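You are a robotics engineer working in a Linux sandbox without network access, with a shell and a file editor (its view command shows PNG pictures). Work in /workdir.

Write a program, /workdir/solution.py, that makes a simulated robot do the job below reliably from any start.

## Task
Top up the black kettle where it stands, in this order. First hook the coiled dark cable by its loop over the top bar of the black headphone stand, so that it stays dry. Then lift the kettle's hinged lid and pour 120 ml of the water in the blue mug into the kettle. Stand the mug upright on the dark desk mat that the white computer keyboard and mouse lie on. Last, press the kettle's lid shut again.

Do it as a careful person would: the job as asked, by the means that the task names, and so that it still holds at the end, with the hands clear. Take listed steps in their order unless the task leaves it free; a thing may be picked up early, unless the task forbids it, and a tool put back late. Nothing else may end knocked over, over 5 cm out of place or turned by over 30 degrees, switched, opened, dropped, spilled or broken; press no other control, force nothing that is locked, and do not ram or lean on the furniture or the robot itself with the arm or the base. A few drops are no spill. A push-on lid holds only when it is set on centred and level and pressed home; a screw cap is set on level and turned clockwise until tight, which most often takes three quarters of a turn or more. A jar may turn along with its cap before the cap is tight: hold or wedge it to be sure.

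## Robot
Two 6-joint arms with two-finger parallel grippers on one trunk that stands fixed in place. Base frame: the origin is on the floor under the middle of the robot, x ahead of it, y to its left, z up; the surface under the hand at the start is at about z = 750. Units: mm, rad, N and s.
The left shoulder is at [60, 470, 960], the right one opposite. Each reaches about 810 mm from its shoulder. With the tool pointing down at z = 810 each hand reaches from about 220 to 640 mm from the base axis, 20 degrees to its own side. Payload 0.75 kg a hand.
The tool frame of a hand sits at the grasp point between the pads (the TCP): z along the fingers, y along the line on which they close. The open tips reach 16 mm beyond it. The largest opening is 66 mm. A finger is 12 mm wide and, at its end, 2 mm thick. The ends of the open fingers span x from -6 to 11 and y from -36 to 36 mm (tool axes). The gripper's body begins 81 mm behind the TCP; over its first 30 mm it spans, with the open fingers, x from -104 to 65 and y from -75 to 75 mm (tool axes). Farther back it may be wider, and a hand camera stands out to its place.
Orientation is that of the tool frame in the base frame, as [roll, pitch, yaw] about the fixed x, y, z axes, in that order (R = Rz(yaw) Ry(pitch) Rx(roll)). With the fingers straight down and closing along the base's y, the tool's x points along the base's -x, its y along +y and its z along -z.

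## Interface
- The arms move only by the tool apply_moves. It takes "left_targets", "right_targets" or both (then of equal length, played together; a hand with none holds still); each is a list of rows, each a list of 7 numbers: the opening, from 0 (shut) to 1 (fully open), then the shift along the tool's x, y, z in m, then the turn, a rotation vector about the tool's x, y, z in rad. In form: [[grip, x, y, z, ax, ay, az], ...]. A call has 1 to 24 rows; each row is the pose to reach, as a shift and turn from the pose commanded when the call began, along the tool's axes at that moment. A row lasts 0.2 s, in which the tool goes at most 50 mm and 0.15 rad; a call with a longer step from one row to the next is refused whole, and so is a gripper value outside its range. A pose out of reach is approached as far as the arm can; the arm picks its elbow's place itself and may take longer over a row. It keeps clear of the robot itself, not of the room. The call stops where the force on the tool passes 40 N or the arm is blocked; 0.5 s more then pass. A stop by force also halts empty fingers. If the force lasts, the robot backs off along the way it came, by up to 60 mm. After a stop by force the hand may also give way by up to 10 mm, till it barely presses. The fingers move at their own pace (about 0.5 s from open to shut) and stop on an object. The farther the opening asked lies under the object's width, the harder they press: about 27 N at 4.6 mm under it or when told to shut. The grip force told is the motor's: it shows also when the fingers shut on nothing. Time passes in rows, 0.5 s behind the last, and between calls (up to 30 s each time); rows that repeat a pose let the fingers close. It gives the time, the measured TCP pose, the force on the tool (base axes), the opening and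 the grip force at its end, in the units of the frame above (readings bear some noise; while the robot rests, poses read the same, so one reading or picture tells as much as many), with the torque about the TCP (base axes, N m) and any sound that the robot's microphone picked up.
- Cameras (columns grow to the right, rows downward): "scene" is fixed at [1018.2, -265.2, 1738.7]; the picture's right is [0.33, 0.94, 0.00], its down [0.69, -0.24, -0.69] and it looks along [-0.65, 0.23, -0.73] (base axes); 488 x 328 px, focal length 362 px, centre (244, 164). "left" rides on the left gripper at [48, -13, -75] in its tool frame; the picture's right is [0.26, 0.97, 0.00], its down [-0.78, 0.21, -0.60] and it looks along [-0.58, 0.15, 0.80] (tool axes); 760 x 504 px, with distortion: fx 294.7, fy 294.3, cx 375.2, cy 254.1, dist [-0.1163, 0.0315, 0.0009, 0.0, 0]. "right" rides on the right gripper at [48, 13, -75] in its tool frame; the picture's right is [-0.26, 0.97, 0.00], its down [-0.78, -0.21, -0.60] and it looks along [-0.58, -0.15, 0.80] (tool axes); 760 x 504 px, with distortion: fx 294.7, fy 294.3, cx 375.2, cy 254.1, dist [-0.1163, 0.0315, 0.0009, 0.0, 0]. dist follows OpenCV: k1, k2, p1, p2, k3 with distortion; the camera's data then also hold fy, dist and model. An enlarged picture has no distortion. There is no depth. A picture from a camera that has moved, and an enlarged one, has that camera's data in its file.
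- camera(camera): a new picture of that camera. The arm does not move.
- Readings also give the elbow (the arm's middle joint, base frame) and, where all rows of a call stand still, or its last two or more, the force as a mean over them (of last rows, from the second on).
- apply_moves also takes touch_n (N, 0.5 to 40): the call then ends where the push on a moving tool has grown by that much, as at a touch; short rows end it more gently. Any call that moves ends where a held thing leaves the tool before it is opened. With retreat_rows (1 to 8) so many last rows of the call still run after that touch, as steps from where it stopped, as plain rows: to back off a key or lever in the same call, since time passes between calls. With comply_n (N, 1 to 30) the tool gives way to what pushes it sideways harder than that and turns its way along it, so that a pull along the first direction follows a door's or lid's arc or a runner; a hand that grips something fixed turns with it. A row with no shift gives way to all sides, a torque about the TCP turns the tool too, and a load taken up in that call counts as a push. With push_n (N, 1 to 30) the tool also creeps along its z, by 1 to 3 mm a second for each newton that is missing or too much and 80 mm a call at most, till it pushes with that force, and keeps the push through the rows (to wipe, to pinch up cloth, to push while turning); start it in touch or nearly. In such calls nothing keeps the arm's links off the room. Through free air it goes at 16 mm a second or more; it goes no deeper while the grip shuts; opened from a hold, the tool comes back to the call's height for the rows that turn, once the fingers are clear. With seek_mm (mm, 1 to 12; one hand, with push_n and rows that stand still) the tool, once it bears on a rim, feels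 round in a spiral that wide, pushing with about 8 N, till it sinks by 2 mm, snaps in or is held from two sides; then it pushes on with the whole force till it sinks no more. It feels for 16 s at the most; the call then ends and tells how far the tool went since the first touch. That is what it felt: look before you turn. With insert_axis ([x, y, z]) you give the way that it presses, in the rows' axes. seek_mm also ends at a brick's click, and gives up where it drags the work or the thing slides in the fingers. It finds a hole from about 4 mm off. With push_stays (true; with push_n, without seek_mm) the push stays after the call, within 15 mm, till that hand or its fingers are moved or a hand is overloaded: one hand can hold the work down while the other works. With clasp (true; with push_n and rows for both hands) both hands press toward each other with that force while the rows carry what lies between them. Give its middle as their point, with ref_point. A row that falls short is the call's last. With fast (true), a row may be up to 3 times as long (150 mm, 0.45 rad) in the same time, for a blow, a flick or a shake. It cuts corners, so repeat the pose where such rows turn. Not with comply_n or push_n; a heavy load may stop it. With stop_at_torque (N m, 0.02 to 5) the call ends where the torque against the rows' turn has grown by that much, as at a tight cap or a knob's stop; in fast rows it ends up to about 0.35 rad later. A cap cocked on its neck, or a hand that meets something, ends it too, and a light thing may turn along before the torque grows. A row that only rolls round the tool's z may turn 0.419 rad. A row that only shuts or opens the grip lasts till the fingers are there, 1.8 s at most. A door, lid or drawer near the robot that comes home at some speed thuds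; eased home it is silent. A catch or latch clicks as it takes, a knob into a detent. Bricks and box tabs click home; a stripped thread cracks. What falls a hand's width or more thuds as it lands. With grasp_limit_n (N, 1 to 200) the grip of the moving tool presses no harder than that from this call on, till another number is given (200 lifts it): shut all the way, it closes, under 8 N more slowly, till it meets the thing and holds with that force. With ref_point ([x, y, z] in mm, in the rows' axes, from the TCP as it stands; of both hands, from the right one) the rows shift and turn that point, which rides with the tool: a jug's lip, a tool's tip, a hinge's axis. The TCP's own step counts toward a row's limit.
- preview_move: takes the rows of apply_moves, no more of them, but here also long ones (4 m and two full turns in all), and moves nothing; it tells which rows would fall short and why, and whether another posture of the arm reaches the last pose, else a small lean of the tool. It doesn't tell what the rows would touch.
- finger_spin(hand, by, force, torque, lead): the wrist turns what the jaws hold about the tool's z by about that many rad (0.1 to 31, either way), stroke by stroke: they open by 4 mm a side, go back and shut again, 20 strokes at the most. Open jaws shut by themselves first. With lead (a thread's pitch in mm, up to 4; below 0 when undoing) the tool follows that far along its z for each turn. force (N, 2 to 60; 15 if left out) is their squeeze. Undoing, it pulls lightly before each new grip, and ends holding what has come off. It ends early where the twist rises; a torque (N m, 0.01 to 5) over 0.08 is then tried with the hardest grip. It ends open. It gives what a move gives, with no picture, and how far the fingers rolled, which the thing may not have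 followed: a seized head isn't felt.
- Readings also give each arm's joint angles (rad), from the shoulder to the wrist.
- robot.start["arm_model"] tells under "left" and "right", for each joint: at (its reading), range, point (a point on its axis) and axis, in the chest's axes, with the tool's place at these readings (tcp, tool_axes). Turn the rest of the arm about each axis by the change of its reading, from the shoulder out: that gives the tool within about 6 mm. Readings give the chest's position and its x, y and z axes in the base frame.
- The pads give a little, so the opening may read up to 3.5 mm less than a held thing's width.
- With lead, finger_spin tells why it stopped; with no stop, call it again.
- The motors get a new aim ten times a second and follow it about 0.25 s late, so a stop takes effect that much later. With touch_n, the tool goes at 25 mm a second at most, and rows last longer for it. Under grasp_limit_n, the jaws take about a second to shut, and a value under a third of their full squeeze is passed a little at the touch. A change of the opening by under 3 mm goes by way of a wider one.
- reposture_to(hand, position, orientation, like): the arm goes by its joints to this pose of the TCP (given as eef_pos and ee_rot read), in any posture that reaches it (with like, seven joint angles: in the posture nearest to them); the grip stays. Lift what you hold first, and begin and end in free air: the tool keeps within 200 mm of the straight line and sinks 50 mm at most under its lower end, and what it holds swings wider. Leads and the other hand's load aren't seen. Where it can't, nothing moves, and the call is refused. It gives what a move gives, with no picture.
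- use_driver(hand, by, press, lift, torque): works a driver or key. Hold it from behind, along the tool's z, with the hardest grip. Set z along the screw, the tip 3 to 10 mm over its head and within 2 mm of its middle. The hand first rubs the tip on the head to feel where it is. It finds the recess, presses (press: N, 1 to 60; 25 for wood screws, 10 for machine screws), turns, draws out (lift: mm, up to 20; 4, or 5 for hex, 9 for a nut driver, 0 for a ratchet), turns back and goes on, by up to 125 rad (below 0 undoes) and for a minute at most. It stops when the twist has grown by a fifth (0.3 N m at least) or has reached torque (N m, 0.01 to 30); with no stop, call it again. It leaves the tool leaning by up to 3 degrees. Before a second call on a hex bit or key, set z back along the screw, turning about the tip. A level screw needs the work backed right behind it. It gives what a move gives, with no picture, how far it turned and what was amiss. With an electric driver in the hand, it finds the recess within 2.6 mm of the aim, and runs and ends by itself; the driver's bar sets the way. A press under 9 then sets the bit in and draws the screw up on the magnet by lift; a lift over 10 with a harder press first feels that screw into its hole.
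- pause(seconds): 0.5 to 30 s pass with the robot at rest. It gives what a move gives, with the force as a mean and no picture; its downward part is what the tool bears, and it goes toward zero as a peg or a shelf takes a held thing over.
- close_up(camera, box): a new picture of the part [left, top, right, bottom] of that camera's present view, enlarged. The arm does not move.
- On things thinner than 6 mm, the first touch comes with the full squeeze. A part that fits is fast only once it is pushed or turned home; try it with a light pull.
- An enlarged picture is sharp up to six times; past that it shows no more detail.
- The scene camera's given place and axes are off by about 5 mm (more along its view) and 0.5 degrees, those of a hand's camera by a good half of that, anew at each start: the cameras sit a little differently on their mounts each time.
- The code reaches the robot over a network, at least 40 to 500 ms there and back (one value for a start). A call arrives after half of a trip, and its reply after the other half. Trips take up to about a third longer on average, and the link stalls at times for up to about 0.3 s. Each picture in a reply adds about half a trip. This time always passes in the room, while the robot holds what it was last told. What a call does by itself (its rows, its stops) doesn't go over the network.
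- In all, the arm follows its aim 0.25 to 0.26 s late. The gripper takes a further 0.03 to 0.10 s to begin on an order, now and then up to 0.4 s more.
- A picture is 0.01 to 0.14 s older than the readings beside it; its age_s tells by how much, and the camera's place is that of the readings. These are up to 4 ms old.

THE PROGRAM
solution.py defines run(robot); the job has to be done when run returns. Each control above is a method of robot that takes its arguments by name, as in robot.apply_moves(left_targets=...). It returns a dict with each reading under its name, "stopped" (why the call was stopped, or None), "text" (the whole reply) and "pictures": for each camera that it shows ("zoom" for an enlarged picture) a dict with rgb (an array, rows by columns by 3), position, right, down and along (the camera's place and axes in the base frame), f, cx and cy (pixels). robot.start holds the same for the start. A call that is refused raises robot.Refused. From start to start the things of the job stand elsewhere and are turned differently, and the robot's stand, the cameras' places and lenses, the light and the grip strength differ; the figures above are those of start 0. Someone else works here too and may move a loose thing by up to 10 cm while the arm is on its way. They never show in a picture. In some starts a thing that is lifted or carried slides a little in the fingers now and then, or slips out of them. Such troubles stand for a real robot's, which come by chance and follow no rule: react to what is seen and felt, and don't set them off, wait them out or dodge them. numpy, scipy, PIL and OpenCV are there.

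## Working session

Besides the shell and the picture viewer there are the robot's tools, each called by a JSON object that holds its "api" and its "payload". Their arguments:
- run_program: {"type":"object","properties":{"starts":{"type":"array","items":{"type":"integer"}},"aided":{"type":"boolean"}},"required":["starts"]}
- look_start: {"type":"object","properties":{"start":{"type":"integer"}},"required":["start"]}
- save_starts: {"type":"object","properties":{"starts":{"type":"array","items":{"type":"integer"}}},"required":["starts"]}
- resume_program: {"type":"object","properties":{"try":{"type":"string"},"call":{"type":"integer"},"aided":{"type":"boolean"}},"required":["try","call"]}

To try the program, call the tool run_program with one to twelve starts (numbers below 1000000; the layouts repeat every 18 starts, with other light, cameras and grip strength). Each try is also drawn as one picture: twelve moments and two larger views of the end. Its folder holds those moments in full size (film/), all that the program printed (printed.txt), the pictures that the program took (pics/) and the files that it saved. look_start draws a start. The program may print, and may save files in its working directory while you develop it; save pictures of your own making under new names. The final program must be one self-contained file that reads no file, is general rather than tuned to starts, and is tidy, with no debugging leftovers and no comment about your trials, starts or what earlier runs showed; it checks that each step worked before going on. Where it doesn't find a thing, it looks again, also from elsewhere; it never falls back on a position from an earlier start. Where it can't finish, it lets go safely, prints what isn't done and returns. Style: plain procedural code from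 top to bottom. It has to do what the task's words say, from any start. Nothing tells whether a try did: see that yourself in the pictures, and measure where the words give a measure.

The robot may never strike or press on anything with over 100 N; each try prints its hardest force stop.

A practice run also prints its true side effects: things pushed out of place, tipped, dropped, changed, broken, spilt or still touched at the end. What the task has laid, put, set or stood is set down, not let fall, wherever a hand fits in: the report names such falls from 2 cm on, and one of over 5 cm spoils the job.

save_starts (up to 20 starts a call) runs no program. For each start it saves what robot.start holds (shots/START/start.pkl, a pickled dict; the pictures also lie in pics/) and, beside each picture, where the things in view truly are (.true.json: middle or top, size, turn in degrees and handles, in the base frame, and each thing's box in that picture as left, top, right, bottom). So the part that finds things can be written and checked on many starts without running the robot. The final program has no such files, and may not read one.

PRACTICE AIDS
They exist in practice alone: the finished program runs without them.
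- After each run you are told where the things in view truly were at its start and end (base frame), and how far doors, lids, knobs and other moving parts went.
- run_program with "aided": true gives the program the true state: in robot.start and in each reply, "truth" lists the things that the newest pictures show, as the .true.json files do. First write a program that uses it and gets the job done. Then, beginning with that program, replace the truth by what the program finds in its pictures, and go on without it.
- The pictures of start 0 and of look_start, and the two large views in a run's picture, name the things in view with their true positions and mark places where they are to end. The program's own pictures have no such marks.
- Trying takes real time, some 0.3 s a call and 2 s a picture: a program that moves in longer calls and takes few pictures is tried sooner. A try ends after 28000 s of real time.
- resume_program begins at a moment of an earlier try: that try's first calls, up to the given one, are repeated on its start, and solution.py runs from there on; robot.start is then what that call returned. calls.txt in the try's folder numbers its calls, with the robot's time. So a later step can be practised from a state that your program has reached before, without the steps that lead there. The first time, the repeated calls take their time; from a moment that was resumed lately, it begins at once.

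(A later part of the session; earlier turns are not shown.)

```bash
cd /workdir/dev; cat p4_*.py p5_*.py p6_*.py
```

```text
# ---------------------------------------------------------------- keeping clear
# Arms and what they hold are sets of balls: rows of x, y, z and radius.

FINGER = np.array([(x, 1.2 - 0.075 * z + r, z, r) for z in (14, 9, 2, -8, -21, -37, -56) for r in [3.5 - 0.157 * z]
                   for x in np.linspace(0.33 * z - 10.3 + r, 15.5 - 0.47 * z - r, 3)])
PALM = np.array([(x, y, -83, 16) for x in (-11, 16) for y in (-61, -37, -12, 12, 37, 61)]
                + [(50, y, -80, 19) for y in (-18, 18)] + [(-5, 0, z, 41) for z in (-120, -160, -200)]
                + [(-85, y, z, 27) for y in (-10, 10) for z in (-108, -128)] + [(-50, 0, -135, 28)], float)
LOADS = {"mug": np.array([(0, 0, z, 40) for z in (35, 55, 68)] + [(*p, 9) for p in spaced(arc(32, 88), 16)[0]]
                         + [(*p, 9) for p in spaced(arc(32, 8), 16)[0]] + [(*a, 8) for a, _, _ in MUG.rods]),
         "cable": np.array([(*p, 6) for p in spaced(arc(COIL, COIL_Z), 9)[0]]
                           + [(x, y, 6, 7) for x in (44, 56, 68, 80) for y in (-12, 12)])}
PLATFORM = np.array([182, 842])   # the front and the top of the robot's stand


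def finger_balls(width):
    one = FINGER + [0, width / 2, 0, 0]
    return np.vstack([one, one * [1, -1, 1, 1]])


def carried(pose, balls):
    at = placed(pose, balls[:, :3])
    return np.concatenate([at, np.broadcast_to(balls[:, 3:], at.shape[:-1] + (1,))], -1)


def arm_balls(arm, q):
    """Balls of the hand's body, the forearm and the upper arm."""
    shoulder, elbow, _, tool = links(arm, q)
    return np.concatenate([carried(tool, PALM), carried(elbow, np.array([(0, 0, z, 38.0) for z in range(0, 300, 45)])),
                           carried(shoulder, np.array([(0, 0, z, 42.0) for z in (170, 235)]))], -2)


def obstacles(w, lid=None):
    """The things in the room by name, as (shape, pose)."""
    held = [arm.load.name for arm in w.arms.values() if arm.load]
    found = {name: (SHAPES[name], pose) for name, pose in w.things.items() if name not in held}
    if "kettle" in found:
        found["lid"] = (LID, lid_pose(w.things["kettle"], w.lid if lid is None else lid))
    return found


def room_left(w, arm, balls, skip=()):
    """Least distance, over the last but one axis, of balls from everything that isn't skipped."""
    at, radius = balls[..., :3], balls[..., 3]
    over = np.stack([at[..., 0] - PLATFORM[0], at[..., 2] - PLATFORM[1]], -1)
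    free = np.minimum(np.linalg.norm(over.clip(min=0), axis=-1), np.hypot(at[..., 0] + 60, at[..., 1]) - 90)
    if "desk" not in skip:
        free = np.minimum(free, at[..., 2] - DESK)
    if w.mat is not None:
        free = np.minimum(free, np.maximum(w.mat.clutter[cell_of(at)], at[..., 2] - DESK - 45))
    for other in w.arms.values():
        free = np.minimum(free, np.linalg.norm(at - other.shoulder + 30 * Z, axis=-1) - 85)
        if other is not arm:
            _, elbow, _, tool = links(other, joints_now(other))
            bulk = [carried(tool, np.array([(0, 0, -30, 70.0), (-20, 0, -120, 105)])),
                    carried(elbow, np.array([(0, 0, z, 55.0) for z in (0, 80, 160, 240)]))]
            if other.load:
                bulk.append(carried(tool @ other.load.pose, np.array([(10, 0, 45, 80.0)])))
            for *centre, size in np.vstack(bulk):
                free = np.minimum(free, np.linalg.norm(at - centre, axis=-1) - size)
    for name, (shape, pose) in obstacles(w).items():
        if name not in skip:
            local = placed(inverse(pose), at)
            near = np.linalg.norm(local - shape.middle, axis=-1) < shape.size + radius + 50
            free[near] = np.minimum(free[near], distance_to(shape, local[near]))
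    return np.minimum((free - radius).min(-1), 50)


def clearance(w, arm, q, width=None, touched=(), load=None, skip=()):
    """Room around the arm; the fingers and the load may meet what is `touched`, and nothing minds what is skipped."""
    tool, load = tool_at(arm, q), load or arm.load
    front = carried(tool, finger_balls(arm.opening if width is None else width))
    if load:
        front = np.concatenate([front, carried(tool @ load.pose, LOADS[load.name])], -2)
        skip = (*skip, load.name)
    return np.minimum(room_left(w, arm, front, (*touched, *skip)), room_left(w, arm, arm_balls(arm, q), skip))


def joint_path(arm, poses):
    """Joint angles along rows of poses, and the least room that each row leaves the joints (below 0: no way)."""
    q, room = joints_for(arm, poses)
    jump = np.abs(np.diff(q, axis=-2)).max((-1, -2))
    return q, np.where(jump < 1.0, room.min(-1), -1)


def tilt_of(pose):
    return np.arccos(np.clip(pose[..., 2, 2], -1, 1))


def mug_tilt(arm, q):
    if arm.load and arm.load.name == "mug":
        return tilt_of(tool_at(arm, q) @ arm.load.pose)
    return np.zeros(q.shape[:-1])


def righted(mug, share=1.0):
    """The mug's pose with a share of its tilt taken out, turning about the middle of its rim."""
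    top = mug[:3, 3] + MUG_HEIGHT * mug[:3, 2]
    return shift(top) @ turn(unit(np.cross(mug[:3, 2], Z)), share * tilt_of(mug)) @ shift(-top) @ mug


def route(w, arm, goal, margin=25.0):
    """A joint path through free air to a goal: straight if that is clear, else by two random trees."""
    start = joints_now(arm)
    ends = np.array([start, goal])
    end_room, end_joints, end_tilt = clearance(w, arm, ends), joint_room(arm, ends), mug_tilt(arm, ends)

    def clear(path):
        away = np.abs(path[:, None] - ends).max(-1)
        return ((joint_room(arm, path) >= np.minimum(0, (end_joints - 0.01 + 0.1 * away).min(1))).all()
                and (mug_tilt(arm, path) <= np.maximum(12 * DEG, (end_tilt + 0.01 - 0.25 * away).max(1))).all()
                and (clearance(w, arm, path) >= np.minimum(margin, (end_room - 1 + 40 * away).min(1))).all())
    if clear(joint_line(start, goal)):
        return joint_line(start, goal)
    random, trees = np.random.default_rng(0), [[(start, None)], [(goal, None)]]

    def nearest(tree, q):
        return min(tree, key=lambda node: np.abs((node[0] - q) * [3, 3, 2, 1, 1, 0.5]).sum())
    for count in range(1500):
        ours, theirs = trees[count % 2], trees[1 - count % 2]
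        aim = start + random.random() * (goal - start) + random.normal(size=6) * [0.4, 0.5, 0.5, 0.6, 0.6, 0.6]
        node = nearest(ours, aim)
        q = node[0] + (aim - node[0]) * min(1, random.uniform(0.1, 0.6) / np.abs(aim - node[0]).max())
        if mug_tilt(arm, q) > 8 * DEG:
            mug = tool_at(arm, q) @ arm.load.pose
            q = joints_for(arm, righted(mug, random.uniform(0.2, 1)) @ inverse(arm.load.pose))[0]
        if not clear(joint_line(node[0], q)):
            continue
        ours.append((q, node))
        meeting = nearest(theirs, q)
        if clear(joint_line(q, meeting[0])):
            way = []
            for node in (ours[-1], meeting)[::1 - 2 * (count % 2)]:
                way.reverse()
                while node:
                    way.append(node[0])
                    node = node[1]
            path, at = [], 0
            while at < len(way) - 1:
                ahead = next(k for k in range(len(way) - 1, at, -1) if k == at + 1 or clear(joint_line(way[at], way[k])))
                path.append(joint_line(way[at], way[ahead]))
                at = ahead
            return np.vstack(path)
    return route(w, arm, goal, margin / 2) if margin > 20 else None


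def travel(w, arm, goal, pace=45.0):
    """Goes through free air to a joint goal; tells whether it got there."""
    path = route(w, arm, goal)
    return path is not None and not follow(w, arm, path, pace)


def glide(w, arm, poses, pace=15.0, **options):
    """Takes the tool along straight lines through poses; tells why it didn't get there, if so."""
    poses = [tool_now(arm), *np.reshape(poses, (-1, 4, 4))]
    dense = np.vstack([between(a, b, int(max(np.multiply(gap(a, b), (0.2, 30)))) + 2)[1:] for a, b in zip(poses, poses[1:])])
    q, room = joints_for(arm, dense)
    if room.min() < -3.5 * DEG or np.abs(np.diff(np.vstack([joints_now(arm), q]), axis=0)).max() > 0.7:
        return "out of reach"
    return follow(w, arm, q, pace, **options)


# ---------------------------------------------------------------- choosing poses, and looking again

def grid(*axes):
    """All combinations of angles given in degrees."""
    return [part.ravel() * DEG for part in np.meshgrid(*axes, indexing="ij")]


def ranked(worth, count):
    """Indices of the best few that are possible at all."""
    best = np.argsort(-worth)[:count]
    return best[np.isfinite(worth[best])]


def ease(room, enough):
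    """A cost for too little room: 0 with enough of it, -1 with none, and impossible below that."""
    return np.where(room > 0, -(1 - np.minimum(room / enough, 1)) ** 2, -np.inf)


SURE = 0.27   # the support from which a thing counts as seen


def nearest_arm(w, name):
    return min(w.arms.values(), key=lambda arm: np.linalg.norm(arm.shoulder - w.things[name][:3, 3]))


def rest(w, arm):
    if not (travel(w, arm, rest_joints(arm)) or travel(w, arm, rest_joints(arm))):
        raise RuntimeError(f"the {arm.hand} arm finds no way back")


def watch(w, arm, target, distance, elevations=(50, 65, 80), bearings=range(0, 360, 30)):
    """A view of a target by the hand's camera from one of these directions; None if the arm can't get there."""
    bearing, elevation, roll = grid(bearings, elevations, np.arange(0, 360, 30))
    toward = np.cos(elevation)[:, None] * heading(bearing) + np.sin(elevation)[:, None] * Z
    way = unit(distance * Z - w.on_tool[arm.hand][:3, 3])
    askew = shift(0, 0, distance) @ turn(unit(np.cross(way, Z)), np.arccos(way[2])) @ shift(0, 0, -distance)
    q, room = joints_for(arm, aimed(target + distance * toward, target, roll) @ askew)
    sight = target + np.linspace(0.5, 1, 4)[:, None] * distance * toward[:, None]
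    blocked = distance_to(KETTLE, placed(inverse(w.things["kettle"]), sight)).min(-1) < 25 if "kettle" in w.things else 0
    worth = ease(room, 15 * DEG) + ease(clearance(w, arm, q) - 15, 25) - 0.15 * np.abs(q - joints_now(arm)).max(-1) - blocked
    for k in ranked(worth, 3):
        if travel(w, arm, q[k], 20 if arm.load else 45):
            return take(w, arm.hand)
    return None


def confirm(w, name, view):
    """Fits a thing anew to a close view; tells whether it is still about where it was."""
    pose = fit_standing(w, name, [view], w.things[name], (7, 4, 2.5, 1.5), (8, 8, 2, 0.1))
    seen = support([view], parts_of(w, name, pose), blockers_for(w, name), 1.5) > SURE
    if name == "mug":
        rim, share, _ = fit_mug(view, pose, (5, 3, 1.5), 0.002)
        pose[:3, 3], seen = rim[:3, 3], share > 0.2
    if seen:
        w.things[name] = pose
    return seen


def look_for(w, arm, name):
    """Finds a thing near where it was last: from where the hand is, and then from other sides."""
    near = w.things[name][:3, 3]
    middle = near + SHAPES[name].middle[2] * Z
    for bearings in (None, range(0, 360, 30), (60, 90, 120), (240, 270, 300), (150, 180, 210, 330, 0, 30)):
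        view = take(w, arm.hand) if bearings is None else watch(w, arm, middle, 150 + SHAPES[name].size, bearings=bearings)
        if view:
            pose, share = search(w, name, [view], near)
            if share > SURE + 0.05:
                w.things[name] = pose
                return
    raise RuntimeError(f"the {name} can't be found")


def find_things(w):
    """Finds the mat and the things in the survey, and takes further views while anything is missing."""
    spots = [(x, y, DESK + 60) for x in (330, 520) for y in (-380, 280, -120, 60)]
    while True:
        if w.mat is None:
            w.mat = find_mat(w)
            if w.mat:
                calibrate(w)
        for name in ("kettle", "mug", "stand", "cable"):
            if name not in w.things:
                pose, share = search(w, name, w.views)
                if share > SURE:
                    w.things[name] = pose
        missing = [name for name in ("kettle", "mug", "stand", "cable") if name not in w.things] + ["mat"] * (w.mat is None)
        if not missing:
            return
        if not spots:
            raise RuntimeError("can't find the " + " or the ".join(missing))
        for spot in (spots.pop(0), spots.pop(0)):
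            arm = w.arms["left" if spot[1] > 0 else "right"]
            goal = joints_for(arm, aimed(np.array([spot[0] - 60, 0.7 * spot[1] - 110 * arm.side, 1100]), spot, 0.0))[0]
            if not follow(w, arm, joint_line(joints_now(arm), goal), 45):
                w.views.append(take(w, arm.hand))
            follow(w, arm, joint_line(joints_now(arm), rest_joints(arm)), 45)


def close_in(w, arm, name, stages):
    """Takes the hand through poses given in a thing's axes, looking before each whether the thing is still there."""
    if not travel(w, arm, joints_for(arm, w.things[name] @ stages[0])[0]):
        return False
    way = []
    for number, stage in enumerate(stages[1:], 2):
        way.append(tool_now(arm))
        if (not confirm(w, name, take(w, arm.hand))
                or glide(w, arm, w.things[name] @ stage, 10, learn=number < len(stages))
                or gap(tool_now(arm), w.things[name] @ stage)[0] > 9):
            glide(w, arm, way[::-1], 12, learn=False)
            return False
    return True


# ---------------------------------------------------------------- the cable

COIL_OPENING, COIL_RELEASE = 38.0, 19.0
THREAD = np.array([(98, 0, 288), (82, 0, 281), (66, 0, 272), (52, 0, 264), (38, 0, 261), (26, 0, 257)], float)


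def cable_grasps():
    """Tool poses in the cable's axes with one finger inside the coil and the tips just over the desk."""
    around, tilt, flip = grid(np.arange(45, 316, 15), (-42, -35, -25, -12, 0, 12, 25, 35, 42), (0, 180))
    poses = (shift(COIL * heading(around)) @ turn(Z, around - np.pi / 2) @ turn(Y, np.pi + tilt) @ turn(Z, flip)
             @ shift(-1.5, 0, -11))
    lowest = placed(poses, np.array([[-5.0, 0, 16], [8, 0, 16]]))[..., 2].min(-1)
    return shift(0, 0, 1.0 - lowest) @ poses


def threadings(stand):
    """Rows of the cable's poses that take its loop over the tip of the bar, and the cost of each row."""
    face, spin, lean, skew = grid((-90, 90), np.arange(0, 360, 20), (0, 12, 24), (-24, -12, 0, 12, 24))
    facing = turn(Z, skew) @ turn(Y, face - lean) @ turn(Z, spin) @ shift(0, 0, -COIL_Z)
    askew = np.hypot(lean - 12 * DEG, skew) / (30 * DEG)
    return stand @ shift(THREAD) @ facing[:, None], -0.5 * askew ** 2 - 0.1 * (1 + facing[:, 2, 0]) ** 2


def hangings(w, arm, holds, count):
    """For poses of the cable in the hand: the best worth of hanging it, and the tool's poses for that."""
    rows, liking = threadings(w.things["stand"])
    tools = inverse(holds)
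    poses = rows @ (shift(4 * unit(tools[:, :3, 3] * [1, 1, 0])) @ tools)[:, None, None]
    leave = poses[:, :, -1:] @ shift(0, 0, np.array([-15.0, -35, -60]))
    q, room = joint_path(arm, np.concatenate([poses, leave], 2))
    worth = liking + ease(room, 15 * DEG)
    best = np.full(len(holds), -np.inf), np.zeros((len(holds), len(THREAD), 4, 4))
    for k, hold in enumerate(holds):
        tried = ranked(worth[k], count)
        if len(tried):
            way, load = q[k, tried], SimpleNamespace(name="cable", pose=hold)
            total = (worth[k, tried] + ease(clearance(w, arm, way, touched=["stand"], load=load).min(-1) - 5, 20)
                     + ease(clearance(w, arm, way[:, :len(THREAD)], 12, load=load).min(-1) - 1, 10)
                     + ease(room_left(w, arm, carried(tool_at(arm, way[:, len(THREAD) - 1:]), finger_balls(COIL_RELEASE)),
                                      ["cable"]).min(-1), 12))
            best[0][k], best[1][k] = total.max(), poses[k, tried[total.argmax()]]
    return best


def plan_cable(w, arm):
    """The grasp, in the cable's axes, that is best for both taking it up and hanging it."""
    grasps = cable_grasps()
    q, room = joint_path(arm, shift(0, 0, np.array([0.0, 30, 70])) @ w.things["cable"] @ grasps[:, None])
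    fingers = carried(tool_at(arm, q), finger_balls(COIL_OPENING))
    worth = (ease(room, 12 * DEG) + ease(room_left(w, arm, arm_balls(arm, q)).min(-1) - 4, 20)
             + ease(room_left(w, arm, fingers, ["cable", "desk"]).min(-1) - 3, 15))
    tried = ranked(worth, 150)
    if not len(tried):
        return None
    total = worth[tried] + hangings(w, arm, inverse(grasps[tried]), 40)[0]
    return grasps[tried[total.argmax()]] if np.isfinite(total.max()) else None


def take_cable(w, arm):
    """Tries to pinch the coil and lift it; tells whether the hand has it."""
    grasp = plan_cable(w, arm)
    if grasp is None:
        return False
    arm.opening = COIL_OPENING
    if not close_in(w, arm, "cable", shift(0, 0, np.array([75.0, 28, -1])) @ grasp):
        return False
    hold = inverse(tool_now(arm)) @ w.things["cable"]
    if not 3 < grip(w, arm, 0) < 18:
        grip(w, arm, COIL_OPENING)
    glide(w, arm, shift(0, 0, 70) @ tool_now(arm), 12)
    if 3 < arm.width < 18:
        arm.load = SimpleNamespace(name="cable", pose=hold)
    return arm.load is not None


def seat_cable(arm, view):
    """Fits the way that the coil sits in the fingers; tells whether it is still there."""
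    def moved(x):
        return view.tool @ shift(x[3:]) @ twist(np.r_[x[:3], 0, 0, 0]) @ arm.load.pose
    if arm.width < 3:
        return False
    pose = moved(fit_outline([view], lambda x: [(CABLE, moved(x))], [0.08, 0.15, 0.12, 3, 1.5, 3], (5, 3, 2)))
    if support([view], [(CABLE, pose)], (), 1.5) > SURE:
        arm.load.pose = inverse(view.tool) @ pose
    return True


def thread_cable(w, arm):
    """Tries to take the loop over the bar and let it go there; tells whether it got that far."""
    seat_cable(arm, take(w, arm.hand))
    worth, poses = hangings(w, arm, arm.load.pose[None], 400)
    if not np.isfinite(worth[0]):
        return False
    loops = inverse(w.things["stand"]) @ poses[0] @ arm.load.pose
    if not travel(w, arm, joints_for(arm, poses[0, 0])[0], 30):
        return False
    for ahead in (loops[:2], loops[2:]):
        view, before = take(w, arm.hand), tool_now(arm)
        if not seat_cable(arm, view) or not confirm(w, "stand", view):
            return False
        way = w.things["stand"] @ ahead @ inverse(arm.load.pose)
        if glide(w, arm, way, 8) or gap(tool_now(arm), way[-1])[0] > 10 or arm.width < 3:
            glide(w, arm, np.concatenate([way[-2::-1], [before]]), 8, learn=False)
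            return False
    grip(w, arm, COIL_RELEASE)
    arm.load = None
    del w.things["cable"]
    glide(w, arm, tool_now(arm) @ shift(0, 0, -60), 8)
    return True


def hanging_support(w, view):
    """How well a view shows the cable's loop around the bar, hanging in the likeliest way."""
    def hung(x):
        return (w.things["stand"] @ shift(x[0], x[1], BAR + BAR_RADIUS) @ turn(Z, x[2]) @ turn(Y, x[3] + np.pi / 2)
                @ shift(COIL - COIL_HALF, 0, 0) @ turn(Z, x[4]) @ shift(0, 0, -COIL_Z))
    guesses = [np.array([along, 0, swing * DEG, 0, spin * DEG])
               for along, swing, spin in product(range(-20, 60, 8), (-45, -22, 0, 22, 45), (-35, 0, 35))]
    guesses.sort(key=lambda x: -support([view], [(CABLE, hung(x))], (), 4))
    fits = [guess + fit_outline([view], lambda x: [(CABLE, hung(guess + x))], [5, 4, 0.2, 0.15, 0.3], (5, 3, 2)) for guess in guesses[:3]]
    return max(support([view], [(CABLE, hung(x))], (), 1.5) for x in fits)


def cable_hangs(w, arm):
    """Looks at the bar, from more than one side if need be."""
    stand = w.things["stand"]
    facing = np.arctan2(stand[1, 0], stand[0, 0]) / DEG
    for sides in ((-40, -20, 0, 20, 40, 145, 215), (-55, -35, 125, 145), (35, 55, 215, 235)):
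        view = watch(w, arm, placed(stand, np.array([[20, 0, BAR - 25]]))[0], 130, (0, 15, 30, 45), facing + np.array(sides))
        if view and confirm(w, "stand", view) and hanging_support(w, view) > SURE:
            return True
    return False


def hang_cable(w):
    arm = nearest_arm(w, "stand")
    for _ in range(6):
        if arm.load or take_cable(w, arm):
            if thread_cable(w, arm):
                if cable_hangs(w, arm):
                    return rest(w, arm)
                w.things["cable"] = shift(w.things["stand"][:3, 3])
            elif arm.width > 3:
                look_for(w, arm, "stand")
                continue
        arm.load = None
        look_for(w, arm, "cable")
    raise RuntimeError("the cable doesn't get onto the bar")
```

```bash
cd /workdir/dev; cat p7_*.py p8_*.py p9_*.py
```

```text
# ---------------------------------------------------------------- the lid

KNOB_OPENING, LID_WIDE = 48.0, 70 * DEG


def swings(w, arm, first, last):
    """The best way to take the knob from one angle of the lid to another: its worth and (around, tilt, tilt at the end)."""
    around, tilt, slip = grid(np.arange(0, 360, 15), np.arange(-60, 61, 12), np.arange(-60, 61, 15))
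    keep = np.abs(tilt + slip) < 65 * DEG
    choices = np.column_stack([around, tilt, tilt + slip])[keep]
    angles = np.linspace(first, last, 6)
    poses = knob_poses(w.things["kettle"], choices, angles)
    back = shift(0, 0, np.array([-25.0, -50]))
    q, room = joint_path(arm, np.concatenate([poses[:, :1] @ back[::-1], poses, poses[:, -1:] @ back], 1))
    askew = np.abs(np.sin(choices[:, 0]))
    worth = ease(room, 15 * DEG) - 0.25 * askew ** 2 - 0.3 * (choices[:, 1:] ** 2).sum(1) - 0.2 * slip[keep] ** 2
    tried = ranked(worth, 150)
    if not len(tried):
        return -np.inf, None
    total, known = worth[tried], w.lid
    for column, w.lid in enumerate(np.r_[first, first, angles, last, last]):
        total = (total + ease(clearance(w, arm, q[tried, column], KNOB_OPENING, touched=["lid"]) - 3, 15) / 4)
    w.lid = known
    return total.max(), choices[tried[total.argmax()]]


def knob_poses(kettle, choices, angles):
    """Tool poses that hold the knob at each angle of the lid, while it swivels between the pads."""
    share = (angles - angles[0]) / (angles[-1] - angles[0])
    tilt = choices[..., 1:2] + (choices[..., 2:] - choices[..., 1:2]) * share
    return lid_pose(kettle, angles) @ shift(KNOB) @ turn(Z, choices[..., :1]) @ turn(Y, np.pi + tilt) @ shift(-1.5, 0, -3)


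def see_lid(w, arm):
    """Looks at the kettle from above and finds its place and the angle of its lid."""
    for attempt in range(3):
        view = watch(w, arm, w.things["kettle"][:3, 3] + (RIM + 30) * Z, 150 + 30 * attempt, (35, 50, 65))
        if view is None:
            continue
        kettle = fit_kettle(w, view)
        if kettle:
            return
        look_for(w, arm, "kettle")
    raise RuntimeError("the kettle's lid can't be seen")


def fit_kettle(w, view):
    def parts(x):
        kettle = shift(x[:3]) @ w.things["kettle"] @ turn(Z, x[3])
        return [(KETTLE, kettle), (LID, lid_pose(kettle, angle + x[4]))]
    body = [(KETTLE, w.things["kettle"])]
    angle = max(np.arange(0, 86, 4) * DEG, key=lambda a: support([view], [(LID, lid_pose(w.things["kettle"], a))], body, 4))
    x = fit_outline([view], parts, [8, 8, 2, 0.1, 0.1], (7, 4, 2.5, 1.5), blockers_for(w, "kettle"))
    if support([view], parts(x), blockers_for(w, "kettle"), 1.5) < SURE:
        return False
    w.things["kettle"], w.lid = parts(x)[0][1], angle + x[4]
    return True


def swing_lid(w, last):
    """Tries to take the lid by its knob to an angle, and lets go; gives the arm, with the tool's pose at the knob if it got there."""
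    plans = {hand: swings(w, arm, w.lid, last) for hand, arm in w.arms.items()}
    arm = w.arms[max(plans, key=lambda hand: plans[hand][0])]
    worth, choice = plans[arm.hand]
    if not np.isfinite(worth):
        raise RuntimeError("neither arm can work the kettle's lid")
    for other in w.arms.values():
        if other is not arm:
            rest(w, other)
    poses = knob_poses(np.eye(4), choice, np.linspace(w.lid, last, 12))
    arm.opening = KNOB_OPENING
    if close_in(w, arm, "kettle", poses[0] @ shift(0, 0, np.array([-75.0, -35, 0]))):
        if 15 < grip(w, arm, 0, grasp_limit_n=10) < 29 and not glide(w, arm, w.things["kettle"] @ poses[1:], 8, learn=False):
            w.lid = last
        grip(w, arm, KNOB_OPENING, grasp_limit_n=200)
        glide(w, arm, tool_now(arm) @ shift(0, 0, -50), 10)
    return arm


def open_lid(w):
    for _ in range(4):
        arm = swing_lid(w, LID_OPEN - 2 * DEG)
        see_lid(w, arm)
        if w.lid > LID_WIDE:
            return rest(w, arm)
    raise RuntimeError("the kettle's lid doesn't open")


def press_lid(w, arm):
    """Presses the knob straight down with the shut fingertips."""
    tilt, around = grid((0, 12, 24), np.arange(0, 360, 15))
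    tips = shift(KNOB + 3 * Z) @ turn(Z, around) @ turn(Y, np.pi + tilt) @ shift(-1.5, 0, -16)
    stages = shift(0, 0, np.array([50.0, 15, 2])) @ tips[:, None]
    q, room = joint_path(arm, w.things["kettle"] @ stages)
    worth = ease(room, 25 * DEG) + ease(clearance(w, arm, q, 0, touched=["lid"]).min(-1) - 3, 15) - 2 * tilt ** 2
    arm.opening = 0
    for k in ranked(worth - 0.1 * np.abs(q[:, 0] - joints_now(arm)).max(-1), 1):
        if close_in(w, arm, "kettle", stages[k]):
            over = tool_now(arm)
            glide(w, arm, shift(0, 0, -10) @ over, 2, learn=False)
            glide(w, arm, shift(0, 0, 50) @ over, 10)


def shut_lid(w):
    for _ in range(4):
        arm = swing_lid(w, 0.0) if w.lid > 8 * DEG else nearest_arm(w, "kettle")
        if w.lid <= 8 * DEG:
            press_lid(w, arm)
        see_lid(w, arm)
        if w.lid < 2.5 * DEG:
            return rest(w, arm)
    raise RuntimeError("the kettle's lid doesn't shut")


# ---------------------------------------------------------------- the mug

TOP_UP, BRIM = 120.0, 3.0   # ml to pour, and ml that stay heaped behind the lip
RIM_OPENING = 44.0


def rim_holds(lean=28 * DEG):
    """Poses of the mug in the tool's axes when its wall is pinched from a slant, with either finger inside."""
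    around, side = grid(np.arange(40, 321, 20), (-90, 90))
    return (shift(4.8, 34.3 * np.sign(side), -11.5) @ turn(Y, np.pi - lean) @ turn(Z, -side - around)
            @ shift(0, 0, -MUG_HEIGHT))


def pouring(kettle, choices, tilts):
    """The mug's poses as it tips; a choice is the bearing, the lip's angle from the handle and the lip's least height."""
    toward, lip, least = np.moveaxis(np.asarray(choices)[..., None], -2, 0)
    above = np.maximum(np.interp(tilts, np.array([0, 30, 45, 60, 80]) * DEG, (115, 88, 62, 44, 30)), least)
    return (shift(placed(kettle, np.array([[-10, 0, RIM]]))[0]) @ turn(Z, toward) @ shift(-11 - 0.12 * above, 0, above)
            @ turn(Y, tilts) @ shift(-MUG_BORE - 2, 0, -MUG_HEIGHT) @ turn(Z, -lip))


def hidden_share(w, arm, q, mugs):
    """Share of the held mug that the arm hides from the scene camera."""
    points = placed(mugs, np.array([(x, y, z) for x, y in ((30, 0), (-30, 0), (0, 30), (0, -30)) for z in (5, 75)]))
    sight, balls = unit(w.whole["scene"].pose[:3, 3] - points)[..., None, :], arm_balls(arm, q)[..., None, :, :]
    toward = balls[..., :3] - points[..., None, :]
    return ((np.linalg.norm(np.cross(toward, sight), axis=-1) < balls[..., 3]) & ((toward * sight).sum(-1) > 0)).any(-1).mean(-1)


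def pourings(w, arm, holds, tilts, count, near=None):
    """For poses of the mug in the hand: the best worth of pouring from it, and the choice for that, perhaps near another."""
    toward, aside, least = grid(np.arange(0, 360, 8), np.arange(-48, 49, 12), np.array([30, 55, 80, 105]) / DEG)
    liking = -0.6 * aside ** 2 - (least / 150) ** 2 - (0 if near is None else 0.3 * np.abs(wrap(toward - near[0])))
    best = np.full(len(holds), -np.inf), np.zeros((len(holds), 3))
    for k, (hold, tool) in enumerate(zip(holds, inverse(holds))):
        choices = np.column_stack([toward, wrap(np.arctan2(tool[1, 3], tool[0, 3]) + np.pi + aside), least])
        mugs = pouring(w.things["kettle"], choices, tilts)
        q, room = joint_path(arm, mugs @ tool)
        worth = liking + 1.5 * ease(room, 16 * DEG) + ease(np.abs(choices[:, 1]) - 30 * DEG, 20 * DEG)
        tried = ranked(worth, count)
        if len(tried):
            load = SimpleNamespace(name="mug", pose=hold)
            total = (worth[tried] + 1.5 * ease(clearance(w, arm, q[tried], 14, touched=["kettle"], load=load).min(-1) - 6, 25)
                     + ease(clearance(w, arm, q[tried], 14, load=load).min(-1) - 2, 10)
                     - hidden_share(w, arm, q[tried, -2], mugs[tried, -2]) ** 2)
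            best[0][k], best[1][k] = total.max(), choices[tried[total.argmax()]]
    return best


def places_at(w, arm, depths):
    """Poses for standing the mug at these distances behind the mat's edge, or before it, and the worth of each."""
    along = np.arange(w.mat.ends[0] + 70, w.mat.ends[1] - 70, 30)[:, None] * np.cross(Z, w.mat.inward)
    spots = np.vstack([w.mat.edge + depth * w.mat.inward + along for depth in depths])
    spots[:, 2] = surface_height(w, spots)
    poses = (shift(spots)[:, None] @ turn(Z, np.arange(0, 360, 20) * DEG)).reshape(-1, 4, 4)
    worth = (ease(room_left(w, arm, carried(poses, LOADS["mug"]), ["desk", "mug"]) - 8, 30)
             + 0.5 * ease(np.abs((poses[:, :3, 3] - w.mat.edge) @ w.mat.inward) - MUG_RADIUS, 50))
    return poses[np.isfinite(worth)], worth[np.isfinite(worth)]


def on_mat(w, arm):
    return places_at(w, arm, (58, 75, 95))


def settings(w, arm, holds, places):
    """For poses of the mug in the hand: the best worth of standing it on one of the places, and its pose there."""
    poses = places[0] @ inverse(holds)[:, None]
    q, room = joint_path(arm, np.stack([shift(0, 0, 70) @ poses, poses], 2))
    worth = places[1] + ease(room, 20 * DEG)
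    best = np.full(len(holds), -np.inf), np.zeros((len(holds), 4, 4))
    for k in range(len(holds)):
        tried = ranked(worth[k], 40)
        if len(tried):
            total = worth[k, tried] + ease(clearance(w, arm, q[k, tried], RIM_OPENING, ["desk"], skip=["mug"]).min(-1) - 8, 25)
            best[0][k], best[1][k] = total.max(), places[0][tried[total.argmax()]]
    return best


def takings(w, arm, mugs):
    """For poses of the standing mug: the worth of taking it up in each of the rim holds."""
    q, room = joint_path(arm, shift(0, 0, np.array([0.0, 45, 95])) @ mugs[..., None, None, :, :] @ inverse(rim_holds())[:, None])
    worth, able = ease(room, 14 * DEG), room > 0
    worth[able] += ease(clearance(w, arm, q[able][:, ::2], RIM_OPENING, skip=["mug"]).min(-1) - 4, 20)
    return worth


def relays(w, taker, uses):
    """Places before the mat from which an arm can take the mug, with their worth; uses: that of each hold afterwards."""
    poses, worth = places_at(w, taker, (-242, -215, -185, -150, -110, -70))
    between_arms = np.abs(poses[:, 1, 3]) < 200
    poses, worth = poses[between_arms], worth[between_arms] + (takings(w, taker, poses[between_arms]) + uses).max(-1)
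    return poses[np.isfinite(worth)], worth[np.isfinite(worth)]


def toward_mat(w, arm):
    """Places for an arm to leave the mug: on the mat, or else where the other arm can take it there."""
    other = other_arm(w, arm)
    direct, relayed = on_mat(w, arm), relays(w, other, settings(w, other, rim_holds(), on_mat(w, other))[0] - 0.8)
    return np.vstack([direct[0], relayed[0]]), np.r_[direct[1], relayed[1]]


def other_arm(w, arm):
    return next(other for other in w.arms.values() if other is not arm)


def water_in(level, tilt):
    """Millilitres in the tilted mug when the water stands at this level in its middle."""
    across = np.arange(0.25 - MUG_BORE, MUG_BORE, 0.5)
    depth = np.maximum(np.asarray(level)[..., None] - MUG_FLOOR + across * np.tan(tilt)[..., None], 0)
    return depth @ np.sqrt(MUG_BORE ** 2 - across ** 2) / 1000


def tilt_to_keep(water):
    """The tilt at which the mug stops pouring with so many ml left."""
    tilts = np.arange(85, 20, -0.5) * DEG
    return np.interp(water, water_in(MUG_HEIGHT - MUG_BORE * np.tan(tilts), tilts) + BRIM, tilts)


def gauge(w, arm):
    """Looks into the standing mug from a slant, finds its place and gives the millilitres in it."""
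    for bearings in (range(0, 360, 30), (60, 90, 120), (240, 270, 300), (150, 180, 210)):
        view = watch(w, arm, w.things["mug"][:3, 3] + MUG_HEIGHT * Z, 90, (68, 76), bearings)
        if view and not confirm(w, "mug", view):
            look_for(w, arm, "mug")
        elif view:
            view = zoom_on(w, arm.hand, w.things["mug"][:3, 3] + 60 * Z, 70)
            mug, rim, _ = fit_mug(view, w.things["mug"], (4, 2, 1), 0.03)
            level, edge = water_level(view, mug)
            if rim > 0.3 and edge > 0.2 and tilt_of(mug) < 5 * DEG:
                return water_in(level, 0.0)
    raise RuntimeError("the water in the mug can't be seen")


def seat_mug(w, arm):
    """Fits the way that the mug sits in the fingers, with its tilt as the scene camera sees it; tells whether it is there."""
    view, middle = take(w, arm.hand), shift(0, 0, MUG_HEIGHT - 10)
    guess, tilt = view.tool @ arm.load.pose, 0.15
    afar = zoom_on(w, "scene", (guess @ shift(MUG.middle))[:3, 3], 85)
    if afar:
        mug, _, share = fit_mug(afar, guess, (20, 12, 6, 3, 1.5, 1))
        if share > 0.35:
            guess, tilt = shift((guess @ middle - mug @ middle)[:3, 3]) @ mug, 0.003
    for reaches in ((10, 6, 3, 1.5), (20, 15, 10, 6, 3, 1.5)):
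        mug, rim, _ = fit_mug(view, guess, reaches, tilt)
        if rim > 0.25 and arm.width > 2.5:
            w.things["mug"], arm.load.pose = mug, inverse(view.tool) @ mug
            return True
    return False


def check_hold(w, arm):
    if not seat_mug(w, arm):
        raise RuntimeError("the mug has left the fingers")


def take_mug(w, arm, uses):
    """Pinches the mug's rim and lifts it; uses: the worth of each of the rim holds for what follows."""
    for _ in range(5):
        worth = takings(w, arm, w.things["mug"]) + uses
        if not np.isfinite(worth.max()):
            return False
        arm.opening = RIM_OPENING
        if close_in(w, arm, "mug", shift(0, 0, np.array([95.0, 42, 0])) @ inverse(rim_holds()[worth.argmax()])):
            standing, hold = w.things["mug"], inverse(tool_now(arm)) @ w.things["mug"]
            if 3.5 < grip(w, arm, 0) < 13:
                arm.load = SimpleNamespace(name="mug", pose=hold)
                glide(w, arm, shift(0, 0, 18) @ tool_now(arm), 4)
                if seat_mug(w, arm) and not glide(w, arm, shift(0, 0, 40) @ righted(w.things["mug"]) @ inverse(arm.load.pose), 8):
                    if seat_mug(w, arm):
                        return True
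                if arm.width > 2.5:
                    glide(w, arm, standing @ inverse(arm.load.pose), 4, learn=False)
                arm.load, w.things["mug"] = None, standing
            grip(w, arm, RIM_OPENING)
            glide(w, arm, shift(0, 0, 70) @ tool_now(arm), 10)
        look_for(w, arm, "mug")
    raise RuntimeError("the mug can't be taken up")


def set_mug(w, arm, places):
    """Stands the held mug on one of the places and takes the hand off it."""
    for _ in range(4):
        (worth,), (place,) = settings(w, arm, arm.load.pose[None], places)
        arrived = np.isfinite(worth) and travel(w, arm, joints_for(arm, shift(0, 0, 60) @ place @ inverse(arm.load.pose))[0], 18)
        check_hold(w, arm)
        if arrived and not glide(w, arm, shift(0, 0, 16) @ place @ inverse(arm.load.pose), 8):
            check_hold(w, arm)
            if glide(w, arm, shift(0, 0, -6) @ place @ inverse(arm.load.pose), 2.5, learn=False) != "out of reach":
                grip(w, arm, RIM_OPENING)
                arm.load, w.things["mug"] = None, place
                glide(w, arm, shift(0, 0, 70) @ tool_now(arm), 8)
                return
    raise RuntimeError("there is no way to set the mug down")


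def kettle_stays(w, arm):
    """Whether the open kettle is still where it was, as the scene camera or else the free hand sees it."""
    kettle = w.things["kettle"]
    view = zoom_on(w, "scene", kettle[:3, 3] + 150 * Z, 170)
    if not (view and fit_kettle(w, view) and w.lid > LID_WIDE and gap(kettle, w.things["kettle"])[0] < 15):
        w.things["kettle"] = kettle
        see_lid(w, other_arm(w, arm))
        rest(w, other_arm(w, arm))
    if w.lid < LID_WIDE:
        raise RuntimeError("the kettle's lid has fallen")
    if gap(kettle, w.things["kettle"])[0] > 15:
        return False
    w.things["kettle"] = kettle
    return True


def over_kettle(w, arm, tilts):
    """Brings the mug to the kettle's mouth at the first tilt, in legs, as it may shift; gives the choice of `pouring`, or None."""
    choice = None
    for _ in range(7):
        planned = arm.load.pose
        (worth,), (choice,) = pourings(w, arm, planned[None], tilts, 400, choice)
        goal = joints_for(arm, pouring(w.things["kettle"], choice, tilts)[0] @ inverse(planned))[0]
        path = route(w, arm, goal) if np.isfinite(worth) else None
        if path is None:
            return None
        steep = mug_tilt(arm, path) > max(tilt_of(w.things["mug"]) + 18 * DEG, 27 * DEG)
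        stopped = follow(w, arm, path[:steep.argmax()] if steep.any() else path, 18 if tilt_of(w.things["mug"]) < 20 * DEG else 10)
        check_hold(w, arm)
        if kettle_stays(w, arm) and not stopped and not steep.any() and gap(planned, arm.load.pose)[1] < 5 * DEG:
            return choice
    return None


def pour(w, arm, tilts):
    """Tips the held mug over the kettle from the first tilt to the last: briskly, as a slow stream would cling to its side."""
    def joints_at(steps):
        return joints_for(arm, pouring(w.things["kettle"], choice, steps) @ inverse(arm.load.pose))[0]
    choice, tilt = over_kettle(w, arm, tilts), tilts[0]
    if choice is None or glide(w, arm, tool_at(arm, joints_at(tilts[:1])), 5):
        return
    note(w, w.robot.pause(seconds=1.5))
    for aim in tilts[-1] - np.array([7, 2, 0.3, 0, 0]) * DEG:
        if aim > tilt + 0.5 * DEG:
            path = joints_at(np.linspace(tilt, aim, int((aim - tilt) / (8 * DEG)) + 2)[1:])
            if play(w, arm, path):
                break
            note(w, w.robot.pause(seconds=1))
            arm.bias += 0.7 * (joints_now(arm) - path[-1]) * (np.abs(arm.lean) > 0.9)
            check_hold(w, arm)
            tilt = tilt_of(w.things["mug"])
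    play(w, arm, joints_at(np.linspace(tilt_of(tool_now(arm) @ arm.load.pose), tilts[0], 5)[1:]))


def take_to_pour(w, tilts):
    """Takes the mug with the arm that pours best, if need be from a better place; gives the arm and where it may leave the mug."""
    near, ways = nearest_arm(w, "mug"), []
    for arm in w.arms.values():
        ends = toward_mat(w, arm)
        uses = pourings(w, arm, rim_holds(22 * DEG), tilts, 150)[0] + settings(w, arm, rim_holds(), ends)[0]
        ways.append(((takings(w, arm, w.things["mug"]) + uses).max(), arm, uses, ends, None))
        places = relays(w, arm, uses)
        worth = takings(w, near, w.things["mug"]) + settings(w, near, rim_holds(), places)[0]
        ways.append((worth.max() - 0.6, arm, uses, ends, places))
    worth, arm, uses, ends, places = max(ways, key=lambda way: way[0])
    if not np.isfinite(worth):
        raise RuntimeError("neither arm can pour into the kettle")
    if places:
        move_mug(w, near, places)
    rest(w, other_arm(w, arm))
    see_lid(w, arm)
    return (arm, ends) if take_mug(w, arm, uses) else (None, None)


def move_mug(w, arm, places):
    rest(w, other_arm(w, arm))
    if take_mug(w, arm, settings(w, arm, rim_holds(), places)[0]):
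        set_mug(w, arm, places)


def top_up(w):
    full = water = gauge(w, nearest_arm(w, "mug"))
    if full < TOP_UP + 15:
        raise RuntimeError("there is too little water in the mug")
    tilts = np.linspace(min(tilt_to_keep(full) - 6 * DEG, 42 * DEG), tilt_to_keep(full - TOP_UP), 5)
    for _ in range(4):
        arm, ends = take_to_pour(w, tilts)
        if arm:
            pour(w, arm, tilts)
            set_mug(w, arm, ends)
            water = gauge(w, arm)
        if full - water > TOP_UP - 10:
            print(f"poured {full - water:.0f} ml")
            return
    raise RuntimeError(f"only {full - water:.0f} ml are poured")


def mug_to_mat(w):
    for _ in range(4):
        if (w.things["mug"][:3, 3] - w.mat.edge) @ w.mat.inward > MUG_RADIUS:
            return
        worths = {hand: (takings(w, arm, w.things["mug"]) + settings(w, arm, rim_holds(), toward_mat(w, arm))[0]).max()
                  for hand, arm in w.arms.items()}
        arm = w.arms[max(worths, key=worths.get)]
        move_mug(w, arm, toward_mat(w, arm))
        gauge(w, arm)
    raise RuntimeError("the mug doesn't get onto the mat")


# ---------------------------------------------------------------- the job

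def let_go(w):
    """Sets down whatever is held and takes the hands away."""
    for arm in w.arms.values():
        try:
            if arm.load and arm.load.name == "mug" and arm.width > 2.5:
                set_mug(w, arm, places_at(w, arm, (-200, -150, -100, 58, 85)))
            elif arm.load and arm.width > 2.5:
                lying = w.things["cable"] @ inverse(arm.load.pose)
                if travel(w, arm, joints_for(arm, shift(0, 0, 70) @ lying)[0]) and not glide(w, arm, lying, 8):
                    grip(w, arm, COIL_OPENING)
                    arm.load = None
                    glide(w, arm, shift(0, 0, 70) @ lying)
            if not arm.load:
                rest(w, arm)
        except (RuntimeError, w.robot.Refused) as error:
            print(f"the {arm.hand} hand stays where it is: {error}")


def run(robot):
    steps = [(survey, None), (find_things, None), (hang_cable, "hang the cable"), (open_lid, "open the lid"),
             (top_up, "pour the water"), (mug_to_mat, "stand the mug on the mat"), (shut_lid, "shut the lid")]
    w = make_world(robot)
    for number, (step, _) in enumerate(steps):
        try:
            step(w)
        except (RuntimeError, robot.Refused) as error:
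            print(f"{error}; not done: " + ", ".join(words for _, words in steps[number:] if words))
            let_go(w)
            return
    print("done")
```

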